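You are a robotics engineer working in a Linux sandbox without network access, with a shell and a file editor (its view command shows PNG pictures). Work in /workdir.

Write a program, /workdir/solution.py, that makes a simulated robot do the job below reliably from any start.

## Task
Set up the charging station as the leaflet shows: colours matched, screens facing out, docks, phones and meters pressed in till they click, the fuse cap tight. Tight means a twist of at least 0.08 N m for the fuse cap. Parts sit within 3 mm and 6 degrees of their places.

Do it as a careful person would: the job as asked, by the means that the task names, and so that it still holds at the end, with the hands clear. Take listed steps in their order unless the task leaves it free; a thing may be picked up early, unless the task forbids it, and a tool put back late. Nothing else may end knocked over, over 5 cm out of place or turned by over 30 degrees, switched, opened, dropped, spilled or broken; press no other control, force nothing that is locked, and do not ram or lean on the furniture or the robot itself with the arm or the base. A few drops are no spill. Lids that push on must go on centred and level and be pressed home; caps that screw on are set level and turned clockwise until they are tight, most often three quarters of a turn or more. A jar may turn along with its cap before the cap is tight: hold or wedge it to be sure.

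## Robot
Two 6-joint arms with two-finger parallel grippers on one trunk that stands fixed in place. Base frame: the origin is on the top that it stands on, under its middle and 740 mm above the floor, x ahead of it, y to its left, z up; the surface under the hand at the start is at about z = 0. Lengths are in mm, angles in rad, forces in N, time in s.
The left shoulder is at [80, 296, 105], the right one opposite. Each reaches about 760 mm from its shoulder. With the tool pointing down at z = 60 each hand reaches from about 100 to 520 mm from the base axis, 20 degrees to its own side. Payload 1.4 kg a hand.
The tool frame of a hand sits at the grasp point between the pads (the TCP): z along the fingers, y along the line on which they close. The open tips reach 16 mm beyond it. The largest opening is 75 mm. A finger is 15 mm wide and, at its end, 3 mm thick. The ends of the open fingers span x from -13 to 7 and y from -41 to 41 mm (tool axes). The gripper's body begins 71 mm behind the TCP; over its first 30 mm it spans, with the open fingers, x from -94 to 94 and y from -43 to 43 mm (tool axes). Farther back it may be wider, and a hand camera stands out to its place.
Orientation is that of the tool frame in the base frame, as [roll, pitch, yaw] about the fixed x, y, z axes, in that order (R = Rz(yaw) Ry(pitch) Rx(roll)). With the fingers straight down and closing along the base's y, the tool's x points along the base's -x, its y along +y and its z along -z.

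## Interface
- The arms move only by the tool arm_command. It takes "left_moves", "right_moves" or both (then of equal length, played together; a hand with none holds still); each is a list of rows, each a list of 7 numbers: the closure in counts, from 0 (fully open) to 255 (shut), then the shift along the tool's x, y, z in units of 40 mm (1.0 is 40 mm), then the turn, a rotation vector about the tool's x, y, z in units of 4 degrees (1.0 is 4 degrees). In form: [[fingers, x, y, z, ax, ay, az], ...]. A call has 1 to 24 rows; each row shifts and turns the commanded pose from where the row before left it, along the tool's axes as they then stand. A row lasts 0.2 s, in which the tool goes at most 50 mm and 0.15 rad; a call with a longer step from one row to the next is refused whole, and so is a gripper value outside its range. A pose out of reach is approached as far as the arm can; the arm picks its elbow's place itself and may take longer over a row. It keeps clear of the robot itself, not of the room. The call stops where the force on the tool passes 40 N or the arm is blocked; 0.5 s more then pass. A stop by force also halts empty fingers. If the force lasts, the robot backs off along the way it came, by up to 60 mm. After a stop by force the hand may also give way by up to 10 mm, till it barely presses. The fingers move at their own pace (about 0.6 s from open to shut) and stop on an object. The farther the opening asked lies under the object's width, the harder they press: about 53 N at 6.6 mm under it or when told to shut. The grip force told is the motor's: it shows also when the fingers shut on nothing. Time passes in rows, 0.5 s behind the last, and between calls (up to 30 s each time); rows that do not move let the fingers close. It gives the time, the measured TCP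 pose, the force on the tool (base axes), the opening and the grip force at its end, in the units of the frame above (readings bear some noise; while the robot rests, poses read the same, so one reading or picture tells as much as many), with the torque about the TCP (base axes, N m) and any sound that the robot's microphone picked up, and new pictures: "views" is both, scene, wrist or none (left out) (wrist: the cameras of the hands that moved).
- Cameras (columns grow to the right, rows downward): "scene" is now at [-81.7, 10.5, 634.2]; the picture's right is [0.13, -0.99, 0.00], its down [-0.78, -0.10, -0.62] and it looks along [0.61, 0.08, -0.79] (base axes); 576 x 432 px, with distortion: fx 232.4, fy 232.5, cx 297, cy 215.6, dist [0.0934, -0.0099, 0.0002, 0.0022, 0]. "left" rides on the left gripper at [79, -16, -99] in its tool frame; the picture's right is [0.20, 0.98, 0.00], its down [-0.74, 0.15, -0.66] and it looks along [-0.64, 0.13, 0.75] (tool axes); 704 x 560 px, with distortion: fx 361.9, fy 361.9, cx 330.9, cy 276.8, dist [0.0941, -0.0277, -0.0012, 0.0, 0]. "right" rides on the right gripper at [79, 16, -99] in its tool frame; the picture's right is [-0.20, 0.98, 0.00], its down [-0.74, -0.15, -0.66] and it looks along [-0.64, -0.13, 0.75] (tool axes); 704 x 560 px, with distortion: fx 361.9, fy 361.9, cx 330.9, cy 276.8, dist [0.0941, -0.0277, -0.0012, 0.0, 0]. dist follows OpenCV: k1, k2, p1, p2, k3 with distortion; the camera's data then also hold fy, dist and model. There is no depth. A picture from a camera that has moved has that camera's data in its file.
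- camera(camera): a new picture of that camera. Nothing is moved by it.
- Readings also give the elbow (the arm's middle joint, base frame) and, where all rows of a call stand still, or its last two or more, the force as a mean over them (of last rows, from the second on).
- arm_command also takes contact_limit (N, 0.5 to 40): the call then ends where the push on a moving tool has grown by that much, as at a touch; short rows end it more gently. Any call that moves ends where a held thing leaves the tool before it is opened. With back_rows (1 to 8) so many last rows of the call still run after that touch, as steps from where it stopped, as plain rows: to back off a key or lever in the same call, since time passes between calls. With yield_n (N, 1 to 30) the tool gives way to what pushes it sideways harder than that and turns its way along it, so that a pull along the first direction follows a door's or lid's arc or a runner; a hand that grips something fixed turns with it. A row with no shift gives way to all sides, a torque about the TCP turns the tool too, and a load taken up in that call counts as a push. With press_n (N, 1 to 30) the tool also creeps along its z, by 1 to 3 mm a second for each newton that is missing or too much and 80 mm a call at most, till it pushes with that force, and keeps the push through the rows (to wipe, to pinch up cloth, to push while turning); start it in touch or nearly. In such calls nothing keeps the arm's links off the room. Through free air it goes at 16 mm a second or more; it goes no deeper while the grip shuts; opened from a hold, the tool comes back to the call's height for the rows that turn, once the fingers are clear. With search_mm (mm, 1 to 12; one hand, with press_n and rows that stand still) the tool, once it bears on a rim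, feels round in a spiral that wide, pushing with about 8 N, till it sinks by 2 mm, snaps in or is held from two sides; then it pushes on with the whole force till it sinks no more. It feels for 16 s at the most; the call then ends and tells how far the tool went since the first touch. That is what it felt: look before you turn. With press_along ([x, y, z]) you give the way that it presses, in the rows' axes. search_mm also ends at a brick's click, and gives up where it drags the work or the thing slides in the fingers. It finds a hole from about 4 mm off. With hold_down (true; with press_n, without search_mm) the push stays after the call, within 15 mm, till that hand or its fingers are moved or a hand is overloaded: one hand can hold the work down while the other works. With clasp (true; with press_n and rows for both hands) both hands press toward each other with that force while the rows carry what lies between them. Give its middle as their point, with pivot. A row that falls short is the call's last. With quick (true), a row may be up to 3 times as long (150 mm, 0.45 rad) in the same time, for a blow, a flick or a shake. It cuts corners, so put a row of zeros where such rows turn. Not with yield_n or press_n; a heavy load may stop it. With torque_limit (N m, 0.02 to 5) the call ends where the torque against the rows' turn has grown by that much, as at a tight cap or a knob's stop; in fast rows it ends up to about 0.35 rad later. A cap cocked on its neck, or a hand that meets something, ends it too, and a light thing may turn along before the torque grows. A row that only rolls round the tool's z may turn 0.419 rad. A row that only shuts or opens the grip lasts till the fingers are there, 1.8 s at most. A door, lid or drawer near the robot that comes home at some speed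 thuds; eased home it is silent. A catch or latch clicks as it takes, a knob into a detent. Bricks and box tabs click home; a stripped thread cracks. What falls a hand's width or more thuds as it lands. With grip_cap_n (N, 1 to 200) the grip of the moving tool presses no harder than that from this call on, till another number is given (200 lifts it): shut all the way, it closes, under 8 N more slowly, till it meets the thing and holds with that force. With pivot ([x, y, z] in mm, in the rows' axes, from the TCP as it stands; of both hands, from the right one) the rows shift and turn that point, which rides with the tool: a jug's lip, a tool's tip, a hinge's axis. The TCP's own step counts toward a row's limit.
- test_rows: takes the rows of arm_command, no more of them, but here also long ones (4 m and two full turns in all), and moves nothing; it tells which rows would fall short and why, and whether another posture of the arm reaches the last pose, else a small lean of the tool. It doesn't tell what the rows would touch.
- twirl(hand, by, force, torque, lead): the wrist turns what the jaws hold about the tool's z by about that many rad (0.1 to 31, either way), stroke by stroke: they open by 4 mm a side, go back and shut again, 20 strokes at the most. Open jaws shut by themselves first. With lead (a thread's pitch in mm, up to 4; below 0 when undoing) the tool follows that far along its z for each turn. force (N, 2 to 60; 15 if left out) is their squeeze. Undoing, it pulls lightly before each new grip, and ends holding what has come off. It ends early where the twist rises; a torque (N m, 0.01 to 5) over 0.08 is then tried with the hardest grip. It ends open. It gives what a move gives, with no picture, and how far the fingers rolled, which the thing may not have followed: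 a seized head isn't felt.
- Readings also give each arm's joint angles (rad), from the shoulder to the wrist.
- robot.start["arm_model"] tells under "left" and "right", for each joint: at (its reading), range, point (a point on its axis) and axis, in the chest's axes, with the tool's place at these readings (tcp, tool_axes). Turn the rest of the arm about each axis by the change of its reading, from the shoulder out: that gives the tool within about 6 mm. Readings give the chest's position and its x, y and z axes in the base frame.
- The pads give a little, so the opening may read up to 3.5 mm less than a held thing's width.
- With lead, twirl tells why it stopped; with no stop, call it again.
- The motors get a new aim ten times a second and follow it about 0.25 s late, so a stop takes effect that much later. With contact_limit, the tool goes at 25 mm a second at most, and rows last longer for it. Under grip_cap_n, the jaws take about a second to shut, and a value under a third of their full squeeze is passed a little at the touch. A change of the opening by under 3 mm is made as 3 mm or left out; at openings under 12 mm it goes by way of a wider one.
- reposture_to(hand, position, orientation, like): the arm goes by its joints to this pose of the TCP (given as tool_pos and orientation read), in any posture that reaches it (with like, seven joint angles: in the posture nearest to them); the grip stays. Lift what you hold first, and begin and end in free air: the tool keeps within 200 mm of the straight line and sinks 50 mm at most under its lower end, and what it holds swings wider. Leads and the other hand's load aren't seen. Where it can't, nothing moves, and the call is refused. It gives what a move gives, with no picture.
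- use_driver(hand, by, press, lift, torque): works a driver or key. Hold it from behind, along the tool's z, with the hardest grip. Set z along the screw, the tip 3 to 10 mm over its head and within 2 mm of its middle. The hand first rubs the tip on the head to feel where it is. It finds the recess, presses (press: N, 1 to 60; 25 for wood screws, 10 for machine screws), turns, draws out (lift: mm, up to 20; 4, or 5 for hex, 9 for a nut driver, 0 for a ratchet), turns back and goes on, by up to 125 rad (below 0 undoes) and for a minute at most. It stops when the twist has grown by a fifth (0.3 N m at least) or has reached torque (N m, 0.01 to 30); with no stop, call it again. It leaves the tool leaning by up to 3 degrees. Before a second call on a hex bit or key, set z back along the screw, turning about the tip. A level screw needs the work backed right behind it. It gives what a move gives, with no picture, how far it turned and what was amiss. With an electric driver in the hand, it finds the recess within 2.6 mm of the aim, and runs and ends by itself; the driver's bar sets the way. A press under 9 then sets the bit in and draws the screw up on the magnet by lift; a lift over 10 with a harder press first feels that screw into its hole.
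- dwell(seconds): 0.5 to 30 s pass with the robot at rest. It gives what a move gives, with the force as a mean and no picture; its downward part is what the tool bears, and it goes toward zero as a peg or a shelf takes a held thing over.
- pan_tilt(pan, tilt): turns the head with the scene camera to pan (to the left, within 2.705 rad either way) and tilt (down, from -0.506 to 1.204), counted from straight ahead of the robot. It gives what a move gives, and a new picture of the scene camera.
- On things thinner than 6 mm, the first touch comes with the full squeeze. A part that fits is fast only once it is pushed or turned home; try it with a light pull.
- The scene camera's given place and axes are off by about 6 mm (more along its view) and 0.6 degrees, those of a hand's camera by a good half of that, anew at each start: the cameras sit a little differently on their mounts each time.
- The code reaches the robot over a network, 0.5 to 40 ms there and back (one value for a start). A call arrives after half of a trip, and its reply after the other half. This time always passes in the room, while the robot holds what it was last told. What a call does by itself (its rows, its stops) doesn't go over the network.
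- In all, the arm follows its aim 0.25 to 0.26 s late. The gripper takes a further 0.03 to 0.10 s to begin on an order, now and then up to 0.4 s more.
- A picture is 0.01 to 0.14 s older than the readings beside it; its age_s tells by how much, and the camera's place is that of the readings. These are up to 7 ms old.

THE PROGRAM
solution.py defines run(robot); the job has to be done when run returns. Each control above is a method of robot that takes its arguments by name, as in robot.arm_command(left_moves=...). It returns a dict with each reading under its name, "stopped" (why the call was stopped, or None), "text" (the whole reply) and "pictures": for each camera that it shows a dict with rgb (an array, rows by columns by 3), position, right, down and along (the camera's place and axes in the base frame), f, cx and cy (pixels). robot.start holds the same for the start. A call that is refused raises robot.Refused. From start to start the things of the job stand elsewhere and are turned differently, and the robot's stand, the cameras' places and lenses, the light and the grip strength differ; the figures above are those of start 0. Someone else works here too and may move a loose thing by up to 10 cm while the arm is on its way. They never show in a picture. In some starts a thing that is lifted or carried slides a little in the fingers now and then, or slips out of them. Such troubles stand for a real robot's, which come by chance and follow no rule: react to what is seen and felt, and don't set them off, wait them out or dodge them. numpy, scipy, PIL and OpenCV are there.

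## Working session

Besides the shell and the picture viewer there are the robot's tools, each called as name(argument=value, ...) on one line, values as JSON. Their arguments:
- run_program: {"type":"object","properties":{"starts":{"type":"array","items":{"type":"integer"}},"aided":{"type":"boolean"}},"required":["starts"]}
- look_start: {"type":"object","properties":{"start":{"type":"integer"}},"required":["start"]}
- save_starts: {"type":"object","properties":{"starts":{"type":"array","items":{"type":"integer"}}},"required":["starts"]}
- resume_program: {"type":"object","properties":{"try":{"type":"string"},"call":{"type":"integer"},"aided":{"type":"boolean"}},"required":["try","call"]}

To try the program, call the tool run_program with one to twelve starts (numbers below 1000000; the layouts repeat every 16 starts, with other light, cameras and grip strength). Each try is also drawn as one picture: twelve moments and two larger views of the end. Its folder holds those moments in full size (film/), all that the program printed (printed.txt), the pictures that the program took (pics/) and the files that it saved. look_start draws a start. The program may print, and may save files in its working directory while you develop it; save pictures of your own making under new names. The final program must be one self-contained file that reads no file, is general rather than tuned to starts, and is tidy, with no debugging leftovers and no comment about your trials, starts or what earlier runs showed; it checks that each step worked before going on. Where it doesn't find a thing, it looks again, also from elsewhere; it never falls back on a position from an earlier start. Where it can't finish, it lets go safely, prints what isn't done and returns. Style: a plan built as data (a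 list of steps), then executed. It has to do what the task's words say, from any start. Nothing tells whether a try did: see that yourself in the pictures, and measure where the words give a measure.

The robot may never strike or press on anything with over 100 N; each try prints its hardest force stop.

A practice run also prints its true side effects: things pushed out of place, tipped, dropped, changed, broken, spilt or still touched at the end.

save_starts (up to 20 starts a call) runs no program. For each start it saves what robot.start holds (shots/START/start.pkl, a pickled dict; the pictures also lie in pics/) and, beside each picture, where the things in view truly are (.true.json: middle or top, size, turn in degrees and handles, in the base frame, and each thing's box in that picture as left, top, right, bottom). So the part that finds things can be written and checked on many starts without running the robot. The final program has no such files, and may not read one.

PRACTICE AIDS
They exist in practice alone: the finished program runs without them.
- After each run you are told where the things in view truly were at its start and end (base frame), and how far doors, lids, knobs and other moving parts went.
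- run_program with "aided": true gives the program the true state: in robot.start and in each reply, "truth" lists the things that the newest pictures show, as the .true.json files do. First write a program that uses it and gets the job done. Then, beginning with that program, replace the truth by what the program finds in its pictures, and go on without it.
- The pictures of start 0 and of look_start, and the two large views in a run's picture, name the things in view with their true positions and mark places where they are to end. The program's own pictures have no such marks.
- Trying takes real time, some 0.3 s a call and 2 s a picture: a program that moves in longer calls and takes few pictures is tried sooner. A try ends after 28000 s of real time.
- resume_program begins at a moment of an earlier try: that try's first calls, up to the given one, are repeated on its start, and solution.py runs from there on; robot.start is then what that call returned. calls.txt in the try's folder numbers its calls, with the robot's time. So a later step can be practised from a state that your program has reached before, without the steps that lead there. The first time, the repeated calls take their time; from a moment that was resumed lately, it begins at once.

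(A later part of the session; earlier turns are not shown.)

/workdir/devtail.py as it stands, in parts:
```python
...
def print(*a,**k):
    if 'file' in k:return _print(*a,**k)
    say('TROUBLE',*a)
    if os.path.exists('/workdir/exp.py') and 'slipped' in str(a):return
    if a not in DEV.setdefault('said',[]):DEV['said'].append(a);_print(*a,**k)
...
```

run_program(starts=[200,201,202,203,204,205,206,208,209,210,211,212], aided=false)

```text
start 200: the program ran to its end; ended at 1101 s after 642 calls; force stops 1, the hardest at 40 N; side effects: none; picture: runs/042_start200/film.png
truly, at the start (base frame, mm): back rest middle [354.0, -257.0, 51.0], turned -94.0 degrees; back rest middle [398.0, -260.0, 51.0], turned -94.0 degrees; back rest middle [441.0, -263.0, 51.0], turned -94.0 degrees; back rest middle [485.0, -266.0, 51.0], turned -94.0 degrees; fuse middle [285.0, -225.0, 24.0], turned -69.0 degrees; red dock middle [486.0, -163.0, 15.0], turned -179.0 degrees; red phone middle [392.0, 394.0, 70.0], turned -63.0 degrees; plug-in meter middle [216.0, -46.0, 41.0], turned -69.0 degrees; yellow dock middle [245.0, 152.0, 15.0], turned 177.0 degrees; yellow phone middle [484.0, 442.0, 70.0], turned -63.0 degrees; plug-in meter middle [233.0, -91.0, 41.0], turned -69.0 degrees; green dock middle [266.0, 298.0, 15.0], turned 103.0 degrees; green phone middle [345.0, 371.0, 70.0], turned -63.0 degrees; plug-in meter middle [250.0, -135.0, 41.0], turned -69.0 degrees; blue dock middle [230.0, 367.0, 15.0], turned 177.0 degrees; blue phone middle [438.0, 418.0, 70.0], turned -63.0 degrees
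truly, at the end (base frame, mm): back rest middle [410.0, 210.0, 59.0], turned -90.0 degrees; back rest middle [410.0, 132.0, 59.0], turned -90.0 degrees; back rest middle [410.0, 54.0, 59.0], turned -90.0 degrees; back rest middle [410.0, -24.0, 59.0], turned -90.0 degrees; red dock middle [390.0, 210.0, 41.0], turned -90.0 degrees; red phone middle [400.0, 210.0, 110.0], turned -90.0 degrees; plug-in meter middle [334.0, 210.0, 57.0], turned -91.0 degrees; yellow dock middle [390.0, 132.0, 41.0], turned -90.0 degrees; yellow phone middle [400.0, 132.0, 110.0], turned -90.0 degrees; plug-in meter middle [334.0, 132.0, 57.0], turned -91.0 degrees; green dock middle [390.0, 54.0, 41.0], turned -90.0 degrees; green phone middle [400.0, 54.0, 110.0], turned -90.0 degrees; plug-in meter middle [334.0, -24.0, 57.0], turned -90.0 degrees; blue dock middle [390.0, -24.0, 41.0], turned -89.0 degrees; blue phone middle [400.0, -24.0, 110.0], turned -90.0 degrees; plug-in meter middle [334.0, 54.0, 57.0], turned -90.0 degrees
the fuse cap: the fuse cap has moved
done

start 201: the program ran to its end; ended at 1059 s after 621 calls; force stops 0; side effects: none; picture: runs/042_start201/film.png
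truly, at the start (base frame, mm): back rest middle [422.0, -314.0, 51.0], turned -88.0 degrees; back rest middle [468.0, -312.0, 51.0], turned -88.0 degrees; back rest middle [512.0, -310.0, 51.0], turned -88.0 degrees; back rest middle [556.0, -309.0, 51.0], turned -88.0 degrees; red dock middle [368.0, 201.0, 15.0], turned -136.0 degrees; red phone middle [377.0, 307.0, 70.0], turned -75.0 degrees; plug-in meter middle [236.0, -129.0, 41.0], turned -74.0 degrees; yellow dock middle [264.0, 167.0, 15.0], turned 27.0 degrees; yellow phone middle [477.0, 334.0, 70.0], turned -75.0 degrees; plug-in meter middle [248.0, -175.0, 41.0], turned -74.0 degrees; green dock middle [89.0, 77.0, 13.0], turned 109.0 degrees; green phone middle [326.0, 293.0, 70.0], turned -75.0 degrees; plug-in meter middle [261.0, -221.0, 41.0], turned -74.0 degrees; blue dock middle [308.0, 42.0, 15.0], turned 159.0 degrees; blue phone middle [427.0, 320.0, 70.0], turned -75.0 degrees; plug-in meter middle [274.0, -268.0, 41.0], turned -74.0 degrees
truly, at the end (base frame, mm): back rest middle [460.0, -46.0, 59.0], turned -90.0 degrees; back rest middle [460.0, 110.0, 59.0], turned -90.0 degrees; back rest middle [460.0, -124.0, 59.0], turned -90.0 degrees; red dock middle [440.0, 110.0, 41.0], turned -90.0 degrees; red phone middle [450.0, 110.0, 110.0], turned -90.0 degrees; plug-in meter middle [384.0, 110.0, 57.0], turned -90.0 degrees; yellow dock middle [440.0, 32.0, 41.0], turned -90.0 degrees; yellow phone middle [450.0, 32.0, 110.0], turned -90.0 degrees; plug-in meter middle [384.0, 32.0, 57.0], turned -90.0 degrees; green dock middle [440.0, -46.0, 41.0], turned -90.0 degrees; green phone middle [450.0, -46.0, 110.0], turned -90.0 degrees; plug-in meter middle [384.0, -124.0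, 57.0], turned -90.0 degrees; blue dock middle [440.0, -124.0, 41.0], turned -91.0 degrees; blue phone middle [450.0, -124.0, 110.0], turned -91.0 degrees; plug-in meter middle [384.0, -46.0, 57.0], turned -90.0 degrees; fuse cap middle [440.0, -188.0, 50.0], turned -81.0 degrees
the blue dock: the blue dock has moved
done

start 202: the program ran to its end; ended at 929 s after 555 calls; force stops 0; side effects: none; picture: runs/042_start202/film.png
truly, at the start (base frame, mm): back rest middle [459.0, -368.0, 51.0], turned -58.0 degrees; back rest middle [496.0, -345.0, 51.0], turned -58.0 degrees; back rest middle [534.0, -321.0, 51.0], turned -58.0 degrees; back rest middle [571.0, -298.0, 51.0], turned -58.0 degrees; fuse middle [341.0, -269.0, 24.0], turned -63.0 degrees; red dock middle [264.0, 41.0, 15.0], turned -91.0 degrees; red phone middle [332.0, 294.0, 70.0], turned -98.0 degrees; plug-in meter middle [255.0, -98.0, 41.0], turned -63.0 degrees; yellow dock middle [324.0, 40.0, 15.0], turned -9.0 degrees; yellow phone middle [431.0, 280.0, 70.0], turned -98.0 degrees; plug-in meter middle [276.0, -141.0, 41.0], turned -63.0 degrees; green dock middle [216.0, -357.0, 15.0], turned -101.0 degrees; green phone middle [281.0, 301.0, 70.0], turned -98.0 degrees; plug-in meter middle [298.0, -184.0, 41.0], turned -63.0 degrees; blue dock middle [281.0, 175.0, 15.0], turned -120.0 degrees; blue phone middle [384.0, 287.0, 70.0], turned -98.0 degrees
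truly, at the end (base frame, mm): back rest middle [460.0, 110.0, 59.0], turned -90.0 degrees; back rest middle [461.0, 32.0, 59.0], turned -90.0 degrees; back rest middle [460.0, -46.0, 59.0], turned -90.0 degrees; back rest middle [460.0, -124.0, 59.0], turned -91.0 degrees; red dock middle [440.0, 110.0, 41.0], turned -90.0 degrees; red phone middle [450.0, 110.0, 110.0], turned -90.0 degrees; plug-in meter middle [384.0, -124.0, 57.0], turned -90.0 degrees; yellow dock middle [440.0, 32.0, 41.0], turned -90.0 degrees; yellow phone middle [450.0, 32.0, 110.0], turned -90.0 degrees; plug-in meter middle [384.0, -46.0, 57.0], turned -89.0 degrees; green dock middle [440.0, -46.0, 41.0], turned -89.0 degrees; green phone middle [450.0, -46.0, 110.0], turned -90.0 degrees; plug-in meter middle [384.0, 32.0, 57.0], turned -89.0 degrees; blue dock middle [440.0, -124.0, 41.0], turned -90.0 degrees; blue phone middle [450.0, -124.0, 110.0], turned -90.0 degrees; plug-in meter middle [384.0, 110.0, 57.0], turned -90.0 degrees
done

start 203: the program ran to its end; ended at 1010 s after 608 calls; force stops 0; side effects: none; picture: runs/042_start203/film.png
truly, at the start (base frame, mm): back rest middle [410.0, -258.0, 51.0], turned -80.0 degrees; back rest middle [453.0, -250.0, 51.0], turned -80.0 degrees; back rest middle [497.0, -242.0, 51.0], turned -80.0 degrees; back rest middle [540.0, -235.0, 51.0], turned -80.0 degrees; red dock middle [379.0, -150.0, 15.0], turned 93.0 degrees; red phone middle [428.0, 400.0, 70.0], turned -86.0 degrees; plug-in meter middle [272.0, -61.0, 41.0], turned -83.0 degrees; yellow dock middle [138.0, 1.0, 13.0], turned -64.0 degrees; yellow phone middle [532.0, 406.0, 70.0], turned -86.0 degrees; plug-in meter middle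 [277.0, -109.0, 41.0], turned -83.0 degrees; green dock middle [321.0, 225.0, 15.0], turned 175.0 degrees; green phone middle [376.0, 396.0, 70.0], turned -86.0 degrees; plug-in meter middle [283.0, -156.0, 41.0], turned -83.0 degrees; blue dock middle [272.0, 103.0, 15.0], turned 131.0 degrees; blue phone middle [480.0, 403.0, 70.0], turned -86.0 degrees; plug-in meter middle [289.0, -204.0, 41.0], turned -83.0 degrees
truly, at the end (base frame, mm): back rest middle [459.0, 210.0, 59.0], turned -90.0 degrees; back rest middle [460.0, 132.0, 59.0], turned -90.0 degrees; back rest middle [461.0, 54.0, 59.0], turned -90.0 degrees; back rest middle [460.0, -24.0, 59.0], turned -90.0 degrees; red dock middle [440.0, 210.0, 41.0], turned -90.0 degrees; red phone middle [450.0, 210.0, 110.0], turned -90.0 degrees; plug-in meter middle [384.0, 210.0, 57.0], turned -89.0 degrees; yellow dock middle [440.0, 132.0, 41.0], turned -90.0 degrees; yellow phone middle [450.0, 132.0, 110.0], turned -90.0 degrees; plug-in meter middle [384.0, 132.0, 57.0], turned -89.0 degrees; green dock middle [440.0, 54.0, 41.0], turned -90.0 degrees; green phone middle [450.0, 54.0, 110.0], turned -90.0 degrees; plug-in meter middle [384.0, 54.0, 57.0], turned -90.0 degrees; blue dock middle [440.0, -24.0, 41.0], turned -90.0 degrees; blue phone middle [450.0, -24.0, 110.0], turned -89.0 degrees; plug-in meter middle [384.0, -24.0, 57.0], turned -90.0 degrees
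the red dock: the red dock has moved
done

start 204: the program ran to its end; ended at 1077 s after 621 calls; force stops 0; side effects: none; picture: runs/042_start204/film.png
truly, at the start (base frame, mm): back rest middle [409.0, -231.0, 51.0], turned -102.0 degrees; back rest middle [452.0, -239.0, 51.0], turned -102.0 degrees; back rest middle [495.0, -248.0, 51.0], turned -102.0 degrees; back rest middle [538.0, -257.0, 51.0], turned -102.0 degrees; red dock middle [509.0, -72.0, 15.0], turned -76.0 degrees; red phone middle [367.0, 367.0, 70.0], turned -83.0 degrees; plug-in meter middle [255.0, 23.0, 41.0], turned -84.0 degrees; yellow dock middle [243.0, 264.0, 15.0], turned 126.0 degrees; yellow phone middle [470.0, 380.0, 70.0], turned -83.0 degrees; plug-in meter middle [261.0, -25.0, 41.0], turned -84.0 degrees; green dock middle [113.0, -2.0, 13.0], turned 135.0 degrees; green phone middle [315.0, 360.0, 70.0], turned -83.0 degrees; plug-in meter middle [266.0, -72.0, 41.0], turned -84.0 degrees; blue dock middle [199.0, 177.0, 14.0], turned 50.0 degrees; blue phone middle [418.0, 373.0, 70.0], turned -83.0 degrees; plug-in meter middle [271.0, -120.0, 41.0], turned -84.0 degrees
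truly, at the end (base frame, mm): back rest middle [461.0, 210.0, 59.0], turned -90.0 degrees; back rest middle [460.0, 132.0, 59.0], turned -90.0 degrees; back rest middle [459.0, 54.0, 59.0], turned -90.0 degrees; back rest middle [460.0, -24.0, 59.0], turned -90.0 degrees; red dock middle [440.0, 210.0, 41.0], turned -90.0 degrees; red phone middle [450.0, 210.0, 110.0], turned -90.0 degrees; plug-in meter middle [384.0, 210.0, 57.0], turned -90.0 degrees; yellow dock middle [440.0, 132.0, 41.0], turned -90.0 degrees; yellow phone middle [450.0, 132.0, 110.0], turned -90.0 degrees; plug-in meter middle [384.0, 132.0, 57.0], turned -90.0 degrees; green dock middle [440.0, 54.0, 41.0], turned -90.0 degrees; green phone middle [450.0, 54.0, 110.0], turned -90.0 degrees; plug-in meter middle [384.0, 54.0, 57.0], turned -90.0 degrees; blue dock middle [440.0, -24.0, 41.0], turned -90.0 degrees; blue phone middle [450.0, -24.0, 110.0], turned -90.0 degrees; plug-in meter middle [384.0, -24.0, 57.0], turned -90.0 degrees
done

start 205: the program ran to its end; ended at 970 s after 576 calls; force stops 0; side effects: none; picture: runs/042_start205/film.png
truly, at the start (base frame, mm): back rest middle [364.0, -305.0, 51.0], turned -127.0 degrees; back rest middle [399.0, -331.0, 51.0], turned -127.0 degrees; back rest middle [434.0, -358.0, 51.0], turned -127.0 degrees; back rest middle [469.0, -384.0, 51.0], turned -127.0 degrees; red dock middle [299.0, 123.0, 15.0], turned 163.0 degrees; red phone middle [464.0, 253.0, 70.0], turned -84.0 degrees; plug-in meter middle [281.0, -100.0, 41.0], turned -97.0 degrees; yellow dock middle [366.0, 370.0, 15.0], turned 7.0 degrees; yellow phone middle [567.0, 265.0, 70.0], turned -84.0 degrees; plug-in meter middle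 [275.0, -148.0, 41.0], turned -97.0 degrees; green dock middle [171.0, -85.0, 13.0], turned 26.0 degrees; green phone middle [407.0, 247.0, 70.0], turned -84.0 degrees; plug-in meter middle [270.0, -196.0, 41.0], turned -97.0 degrees; blue dock middle [264.0, -41.0, 15.0], turned 29.0 degrees; blue phone middle [515.0, 259.0, 70.0], turned -84.0 degrees; plug-in meter middle [264.0, -243.0, 41.0], turned -97.0 degrees
truly, at the end (base frame, mm): back rest middle [460.0, -46.0, 59.0], turned -90.0 degrees; back rest middle [460.0, 32.0, 59.0], turned -90.0 degrees; back rest middle [460.0, 110.0, 59.0], turned -90.0 degrees; back rest middle [460.0, -124.0, 59.0], turned -90.0 degrees; red dock middle [440.0, 110.0, 41.0], turned -90.0 degrees; red phone middle [450.0, 110.0, 110.0], turned -90.0 degrees; plug-in meter middle [384.0, 110.0, 57.0], turned -90.0 degrees; yellow dock middle [440.0, 32.0, 41.0], turned -90.0 degrees; yellow phone middle [450.0, 32.0, 110.0], turned -90.0 degrees; plug-in meter middle [384.0, -46.0, 57.0], turned -89.0 degrees; green dock middle [440.0, -46.0, 41.0], turned -90.0 degrees; green phone middle [450.0, -46.0, 110.0], turned -90.0 degrees; plug-in meter middle [384.0, 32.0, 57.0], turned -89.0 degrees; blue dock middle [440.0, -124.0, 41.0], turned -90.0 degrees; blue phone middle [450.0, -124.0, 110.0], turned -90.0 degrees; plug-in meter middle [384.0, -124.0, 57.0], turned -90.0 degrees
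the red phone: the red phone has moved
done

start 206: the program ran to its end; ended at 1094 s after 635 calls; force stops 0; side effects: none; picture: runs/042_start206/film.png
truly, at the start (base frame, mm): back rest middle [436.0, -155.0, 51.0], turned -64.0 degrees; back rest middle [476.0, -136.0, 51.0], turned -64.0 degrees; back rest middle [515.0, -116.0, 51.0], turned -64.0 degrees; back rest middle [555.0, -97.0, 51.0], turned -64.0 degrees; red dock middle [308.0, 533.0, 15.0], turned -25.0 degrees; red phone middle [459.0, 454.0, 70.0], turned -84.0 degrees; plug-in meter middle [264.0, 104.0, 41.0], turned -78.0 degrees; yellow dock middle [154.0, 453.0, 13.0], turned 73.0 degrees; yellow phone middle [562.0, 465.0, 70.0], turned -84.0 degrees; plug-in meter middle [274.0, 57.0, 41.0], turned -78.0 degrees; green dock middle [191.0, 24.0, 13.0], turned -52.0 degrees; green phone middle [407.0, 449.0, 70.0], turned -84.0 degrees; plug-in meter middle [284.0, 10.0, 41.0], turned -78.0 degrees; blue dock middle [256.0, 260.0, 15.0], turned -56.0 degrees; blue phone middle [510.0, 460.0, 70.0], turned -84.0 degrees; plug-in meter middle [293.0, -37.0, 41.0], turned -78.0 degrees
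truly, at the end (base frame, mm): back rest middle [460.0, 310.0, 59.0], turned -90.0 degrees; back rest middle [460.0, 232.0, 59.0], turned -91.0 degrees; back rest middle [460.0, 154.0, 59.0], turned -90.0 degrees; back rest middle [460.0, 76.0, 59.0], turned -91.0 degrees; red dock middle [440.0, 310.0, 41.0], turned -90.0 degrees; red phone middle [450.0, 310.0, 110.0], turned -90.0 degrees; plug-in meter middle [384.0, 310.0, 57.0], turned -90.0 degrees; yellow dock middle [440.0, 232.0, 41.0], turned -90.0 degrees; yellow phone middle [450.0, 232.0, 110.0], turned -90.0 degrees; plug-in meter middle [384.0, 232.0, 57.0], turned -90.0 degrees; green dock middle [440.0, 154.0, 41.0], turned -90.0 degrees; green phone middle [450.0, 154.0, 110.0], turned -90.0 degrees; plug-in meter middle [384.0, 154.0, 57.0], turned -90.0 degrees; blue dock middle [440.0, 76.0, 41.0], turned -90.0 degrees; blue phone middle [450.0, 76.0, 110.0], turned -90.0 degrees; plug-in meter middle [384.0, 76.0, 57.0], turned -90.0 degrees
done

start 208: the program ran to its end; ended at 1009 s after 594 calls; force stops 0; side effects: none; picture: runs/042_start208/film.png
truly, at the start (base frame, mm): back rest middle [362.0, -293.0, 51.0], turned -93.0 degrees; back rest middle [406.0, -296.0, 51.0], turned -93.0 degrees; back rest middle [450.0, -298.0, 51.0], turned -93.0 degrees; back rest middle [493.0, -300.0, 51.0], turned -93.0 degrees; red dock middle [384.0, -199.0, 15.0], turned -26.0 degrees; red phone middle [417.0, 358.0, 70.0], turned -116.0 degrees; plug-in meter middle [265.0, 40.0, 41.0], turned -94.0 degrees; yellow dock middle [280.0, 263.0, 15.0], turned 63.0 degrees; yellow phone middle [511.0, 312.0, 70.0], turned -116.0 degrees; plug-in meter middle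 [261.0, -8.0, 41.0], turned -94.0 degrees; green dock middle [298.0, 149.0, 15.0], turned -87.0 degrees; green phone middle [371.0, 381.0, 70.0], turned -116.0 degrees; plug-in meter middle [258.0, -56.0, 41.0], turned -94.0 degrees; blue dock middle [200.0, 181.0, 14.0], turned 139.0 degrees; blue phone middle [464.0, 335.0, 70.0], turned -116.0 degrees; plug-in meter middle [254.0, -104.0, 41.0], turned -94.0 degrees
truly, at the end (base frame, mm): back rest middle [459.0, 160.0, 59.0], turned -90.0 degrees; back rest middle [460.0, 82.0, 59.0], turned -90.0 degrees; back rest middle [460.0, 4.0, 59.0], turned -90.0 degrees; back rest middle [461.0, -74.0, 59.0], turned -90.0 degrees; red dock middle [440.0, 160.0, 41.0], turned -90.0 degrees; red phone middle [450.0, 160.0, 110.0], turned -90.0 degrees; plug-in meter middle [384.0, 160.0, 57.0], turned -90.0 degrees; yellow dock middle [440.0, 82.0, 41.0], turned -89.0 degrees; yellow phone middle [450.0, 82.0, 110.0], turned -90.0 degrees; plug-in meter middle [384.0, 82.0, 57.0], turned -91.0 degrees; green dock middle [440.0, 4.0, 41.0], turned -89.0 degrees; green phone middle [450.0, 4.0, 110.0], turned -89.0 degrees; plug-in meter middle [384.0, -74.0, 57.0], turned -89.0 degrees; blue dock middle [440.0, -74.0, 41.0], turned -90.0 degrees; blue phone middle [450.0, -74.0, 110.0], turned -90.0 degrees; plug-in meter middle [384.0, 4.0, 57.0], turned -89.0 degrees
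done

start 209: the program ran to its end; ended at 968 s after 560 calls; force stops 0; side effects: none; picture: runs/042_start209/film.png
truly, at the start (base frame, mm): back rest middle [374.0, -277.0, 51.0], turned -103.0 degrees; back rest middle [417.0, -286.0, 51.0], turned -103.0 degrees; back rest middle [460.0, -296.0, 51.0], turned -103.0 degrees; back rest middle [503.0, -306.0, 51.0], turned -103.0 degrees; fuse middle [302.0, -341.0, 24.0], turned -86.0 degrees; red dock middle [316.0, 146.0, 15.0], turned -64.0 degrees; red phone middle [418.0, 257.0, 70.0], turned -93.0 degrees; plug-in meter middle [290.0, -149.0, 41.0], turned -86.0 degrees; yellow dock middle [382.0, 362.0, 15.0], turned -93.0 degrees; yellow phone middle [522.0, 252.0, 70.0], turned -93.0 degrees; plug-in meter middle [293.0, -197.0, 41.0], turned -86.0 degrees; green dock middle [128.0, 36.0, 13.0], turned -55.0 degrees; green phone middle [366.0, 260.0, 70.0], turned -93.0 degrees; plug-in meter middle [296.0, -245.0, 41.0], turned -86.0 degrees; blue dock middle [210.0, 80.0, 15.0], turned -118.0 degrees; blue phone middle [470.0, 255.0, 70.0], turned -93.0 degrees
truly, at the end (base frame, mm): back rest middle [460.0, 110.0, 59.0], turned -90.0 degrees; back rest middle [461.0, -46.0, 59.0], turned -90.0 degrees; back rest middle [461.0, -124.0, 59.0], turned -90.0 degrees; red dock middle [440.0, 110.0, 41.0], turned -90.0 degrees; red phone middle [450.0, 110.0, 110.0], turned -90.0 degrees; plug-in meter middle [384.0, 110.0, 57.0], turned -90.0 degrees; yellow dock middle [440.0, 32.0, 41.0], turned -90.0 degrees; yellow phone middle [450.0, 32.0, 110.0], turned -90.0 degrees; plug-in meter middle [384.0, -46.0, 57.0], turned -90.0 degrees; green dock middle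 [440.0, -46.0, 41.0], turned -89.0 degrees; green phone middle [450.0, -46.0, 110.0], turned -90.0 degrees; plug-in meter middle [384.0, -124.0, 57.0], turned -90.0 degrees; blue dock middle [440.0, -124.0, 41.0], turned -89.0 degrees; blue phone middle [450.0, -124.0, 110.0], turned -89.0 degrees; plug-in meter middle [384.0, 32.0, 57.0], turned -90.0 degrees; fuse cap middle [440.0, -188.0, 50.0], turned -131.0 degrees
done

start 210: the program ran to its end; ended at 1165 s after 686 calls; force stops 1, the hardest at 40 N; side effects: none; picture: runs/042_start210/film.png
truly, at the start (base frame, mm): back rest middle [341.0, -222.0, 51.0], turned -105.0 degrees; back rest middle [384.0, -233.0, 51.0], turned -105.0 degrees; back rest middle [426.0, -244.0, 51.0], turned -105.0 degrees; back rest middle [469.0, -255.0, 51.0], turned -105.0 degrees; red dock middle [275.0, -136.0, 15.0], turned -139.0 degrees; red phone middle [432.0, 392.0, 70.0], turned -78.0 degrees; plug-in meter middle [167.0, -33.0, 41.0], turned -77.0 degrees; yellow dock middle [317.0, 302.0, 15.0], turned -75.0 degrees; yellow phone middle [533.0, 414.0, 70.0], turned -78.0 degrees; plug-in meter middle [178.0, -80.0, 41.0], turned -77.0 degrees; green dock middle [159.0, 158.0, 15.0], turned -7.0 degrees; green phone middle [381.0, 381.0, 70.0], turned -78.0 degrees; plug-in meter middle [189.0, -126.0, 41.0], turned -77.0 degrees; blue dock middle [99.0, 143.0, 13.0], turned 158.0 degrees; blue phone middle [482.0, 403.0, 70.0], turned -78.0 degrees; plug-in meter middle [200.0, -173.0, 41.0], turned -77.0 degrees
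truly, at the end (base frame, mm): back rest middle [410.0, -24.0, 59.0], turned -90.0 degrees; red dock middle [390.0, 210.0, 41.0], turned -89.0 degrees; red phone middle [400.0, 210.0, 110.0], turned -90.0 degrees; plug-in meter middle [334.0, -24.0, 57.0], turned -90.0 degrees; yellow dock middle [390.0, 132.0, 41.0], turned -90.0 degrees; yellow phone middle [400.0, 132.0, 110.0], turned -90.0 degrees; plug-in meter middle [334.0, 210.0, 57.0], turned -90.0 degrees; green dock middle [390.0, 54.0, 41.0], turned -89.0 degrees; green phone middle [400.0, 54.0, 110.0], turned -90.0 degrees; plug-in meter middle [334.0, 132.0, 57.0], turned -89.0 degrees; blue dock middle [390.0, -24.0, 41.0], turned -90.0 degrees; blue phone middle [400.0, -24.0, 110.0], turned -90.0 degrees; plug-in meter middle [334.0, 54.0, 57.0], turned -90.0 degrees; fuse cap middle [390.0, -88.0, 50.0], turned 177.0 degrees; meter holder middle [189.0, -126.0, 11.0], turned -76.0 degrees; back rest holder middle [405.0, -239.0, 14.0], turned -105.0 degrees
there is no free way for the hand; trying another way
done

start 211: the program ran to its end; ended at 1059 s after 628 calls; force stops 0; side effects: none; picture: runs/042_start211/film.png
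truly, at the start (base frame, mm): back rest middle [375.0, -260.0, 51.0], turned -91.0 degrees; back rest middle [419.0, -261.0, 51.0], turned -91.0 degrees; back rest middle [463.0, -262.0, 51.0], turned -91.0 degrees; back rest middle [507.0, -262.0, 51.0], turned -91.0 degrees; fuse middle [313.0, -188.0, 24.0], turned -81.0 degrees; red dock middle [200.0, 158.0, 14.0], turned -149.0 degrees; red phone middle [322.0, 382.0, 70.0], turned -73.0 degrees; plug-in meter middle [282.0, 2.0, 41.0], turned -81.0 degrees; yellow dock middle [212.0, 5.0, 15.0], turned 89.0 degrees; yellow phone middle [422.0, 414.0, 70.0], turned -73.0 degrees; plug-in meter middle [290.0, -45.0, 41.0], turned -81.0 degrees; green dock middle [511.0, 110.0, 15.0], turned 2.0 degrees; green phone middle [273.0, 367.0, 70.0], turned -73.0 degrees; plug-in meter middle [298.0, -93.0, 41.0], turned -81.0 degrees; blue dock middle [296.0, 140.0, 15.0], turned 0.0 degrees; blue phone middle [372.0, 398.0, 70.0], turned -73.0 degrees
truly, at the end (base frame, mm): back rest middle [460.0, 210.0, 59.0], turned -90.0 degrees; back rest middle [460.0, 132.0, 59.0], turned -90.0 degrees; back rest middle [460.0, 54.0, 59.0], turned -90.0 degrees; back rest middle [460.0, -24.0, 59.0], turned -91.0 degrees; red dock middle [440.0, 210.0, 41.0], turned -90.0 degrees; red phone middle [450.0, 210.0, 110.0], turned -90.0 degrees; plug-in meter middle [384.0, 210.0, 57.0], turned -90.0 degrees; yellow dock middle [440.0, 132.0, 41.0], turned -90.0 degrees; yellow phone middle [450.0, 132.0, 110.0], turned -90.0 degrees; plug-in meter middle [384.0, 132.0, 57.0], turned -90.0 degrees; green dock middle [440.0, 54.0, 41.0], turned -90.0 degrees; green phone middle [450.0, 54.0, 110.0], turned -90.0 degrees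; plug-in meter middle [384.0, -24.0, 57.0], turned -90.0 degrees; blue dock middle [440.0, -24.0, 41.0], turned -89.0 degrees; blue phone middle [450.0, -24.0, 110.0], turned -89.0 degrees; plug-in meter middle [384.0, 54.0, 57.0], turned -90.0 degrees
done

start 212: the program ran to its end; ended at 1146 s after 653 calls; force stops 0; side effects: none; picture: runs/042_start212/film.png
truly, at the start (base frame, mm): back rest middle [422.0, -168.0, 51.0], turned -119.0 degrees; back rest middle [461.0, -189.0, 51.0], turned -119.0 degrees; back rest middle [499.0, -211.0, 51.0], turned -119.0 degrees; back rest middle [538.0, -232.0, 51.0], turned -119.0 degrees; red dock middle [248.0, 97.0, 15.0], turned 163.0 degrees; red phone middle [382.0, 363.0, 70.0], turned -83.0 degrees; plug-in meter middle [277.0, -7.0, 41.0], turned -88.0 degrees; yellow dock middle [618.0, 392.0, 13.0], turned -37.0 degrees; yellow phone middle [485.0, 377.0, 70.0], turned -83.0 degrees; plug-in meter middle [278.0, -55.0, 41.0], turned -88.0 degrees; green phone middle [331.0, 357.0, 70.0], turned -83.0 degrees; plug-in meter middle [280.0, -103.0, 41.0], turned -88.0 degrees; blue dock middle [346.0, -21.0, 15.0], turned 77.0 degrees; blue phone middle [434.0, 370.0, 70.0], turned -83.0 degrees; plug-in meter middle [282.0, -151.0, 41.0], turned -88.0 degrees; fuse cap middle [157.0, -201.0, 10.0], turned 108.0 degrees
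truly, at the end (base frame, mm): back rest middle [460.0, 260.0, 59.0], turned -90.0 degrees; back rest middle [460.0, 182.0, 59.0], turned -90.0 degrees; back rest middle [460.0, 104.0, 59.0], turned -90.0 degrees; back rest middle [460.0, 26.0, 59.0], turned -91.0 degrees; red dock middle [440.0, 260.0, 41.0], turned -89.0 degrees; red phone middle [450.0, 260.0, 110.0], turned -89.0 degrees; plug-in meter middle [384.0, 260.0, 57.0], turned -91.0 degrees; yellow dock middle [440.0, 182.0, 41.0], turned -90.0 degrees; yellow phone middle [450.0, 182.0, 110.0], turned -90.0 degrees; plug-in meter middle [384.0, 182.0, 57.0], turned -90.0 degrees; green dock middle [440.0, 104.0, 41.0], turned -90.0 degrees; green phone middle [450.0, 104.0, 110.0], turned -90.0 degrees; plug-in meter middle [384.0, 104.0, 57.0], turned -91.0 degrees; blue dock middle [440.0, 26.0, 41.0], turned -90.0 degrees; blue phone middle [450.0, 26.0, 110.0], turned -89.0 degrees; plug-in meter middle [384.0, 26.0, 57.0], turned -89.0 degrees
the red bay's back rest: the back rest is out of reach with this grip
done
```

```bash
cd /workdir; cat capcheck.py; ls runs/042_start200 runs/042_start200/film; grep -n -i "stop\|force" runs/042_start200/calls.txt | head -5; sed -n 1,3p runs/042_start200/calls.txt | cut -c1-200; grep -n -i "stop\|force" runs/042_start210/calls.txt | head -5| cut -c1-250
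```

```text
"""montage: the cap in a late wrist picture of each run. usage: capcheck.py RUN start:x:yblue ..."""
import sys,glob,json,cv2,numpy as np,os
run=sys.argv[1];tiles=[]
for a in sys.argv[2:]:
    s,x,y=map(int,a.split(':'));P=np.array([x,y-64,50.]);best=None
    fs=sorted(glob.glob(f'runs/{run}_start{s}/pics/*_right.json')+glob.glob(f'runs/{run}_start{s}/pics/*_left.json'),key=lambda f:int(os.path.basename(f).split('_')[0]))
    for k,f in enumerate(fs):
        if k<0.42*len(fs):continue
        c=json.load(open(f));Q=np.array([c['right'],c['down'],c['along']])@(P-c['position'])
        if Q[2]<50:continue
        u,v=Q[:2]/Q[2]*c['f']+(c['cx'],c['cy'])
        if 70<u<634 and 60<v<330:
            cost=np.linalg.norm(Q)+abs(c['position'][2]-50)*1.0+ (60 if abs(u-c['cx']+40)<90 else 0)
            if best is None or cost<best[0]:best=(cost,f,u,v)
    _,f,u,v=best;im=cv2.imread(f[:-5]+'.png');im=cv2.copyMakeBorder(im,90,90,90,90,0);u,v=int(u),int(v)
    t=cv2.resize(im[v:v+180,u:u+180][::-1,::-1],(300,300),interpolation=cv2.INTER_CUBIC)
    cv2.putText(t,f'{s} {os.path.basename(f)[:-5]}',(4,18),0,.55,(0,255,255),2);tiles.append(t)
while len(tiles)%4:tiles.append(0*tiles[0])
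cv2.imwrite('v/a.png',np.vstack([np.hstack(tiles[i:i+4]) for i in range(0,len(tiles),4)]))
runs/042_start200:
calls.txt
film
film.png
pics
printed.txt
solution.py

runs/042_start200/film:
00_0s.png
01_35s.png
02_74s.png
03_124s.png
04_176s.png
05_260s.png
06_369s.png
07_512s.png
08_665s.png
09_820s.png
10_958s.png
11_1101s.png
1 3.5 s arm_command
2 6.7 s arm_command
3 7.9 s pan_tilt
```

```bash
cd /workdir; python capcheck.py 042 200:390:-24 201:440:-124 202:440:-124 203:440:-24 204:440:-24 205:440:-124 206:440:76 208:440:-74 209:440:-124 210:390:-24 211:440:-24 212:440:26
```

```text
(no output)
```

View /workdir/v/a.png

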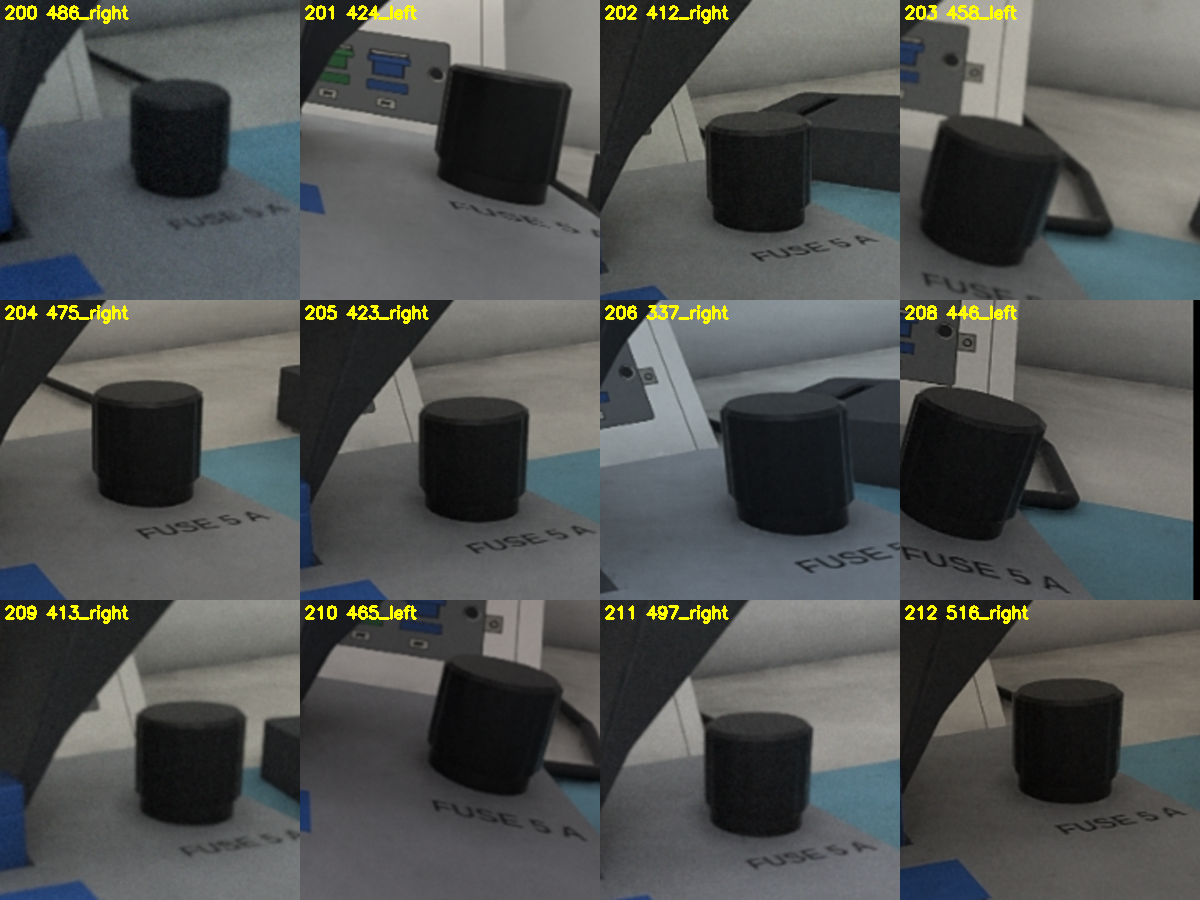

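```bash
cd /workdir; python - <<'E'
import cv2,glob,numpy as np
rows=[]
for s in (201,209,210):
    fs=sorted(glob.glob('runs/042_start%d/film/*.png'%s));print(s,[f.split('/')[-1] for f in fs[7:]],cv2.imread(fs[0]).shape)
    rows.append(np.hstack([cv2.resize(cv2.imread(f),(640,480),interpolation=cv2.INTER_AREA) for f in (fs[8],fs[11])]))
cv2.imwrite('v/a.png',np.vstack(rows))
E
awk '{print $4,$5,$6,$7,$8,$9}' runs/042_start200/calls.txt | sort | uniq -c
```

```text
201 ['07_492s.png', '08_647s.png', '09_798s.png', '10_934s.png', '11_1059s.png'] (400, 640, 3)
209 ['07_478s.png', '08_592s.png', '09_729s.png', '10_852s.png', '11_968s.png'] (400, 640, 3)
210 ['07_561s.png', '08_696s.png', '09_816s.png', '10_1006s.png', '11_1165s.png'] (400, 640, 3)
    515 arm_command     
      1 pan_tilt     
    126 reposture_to     
```

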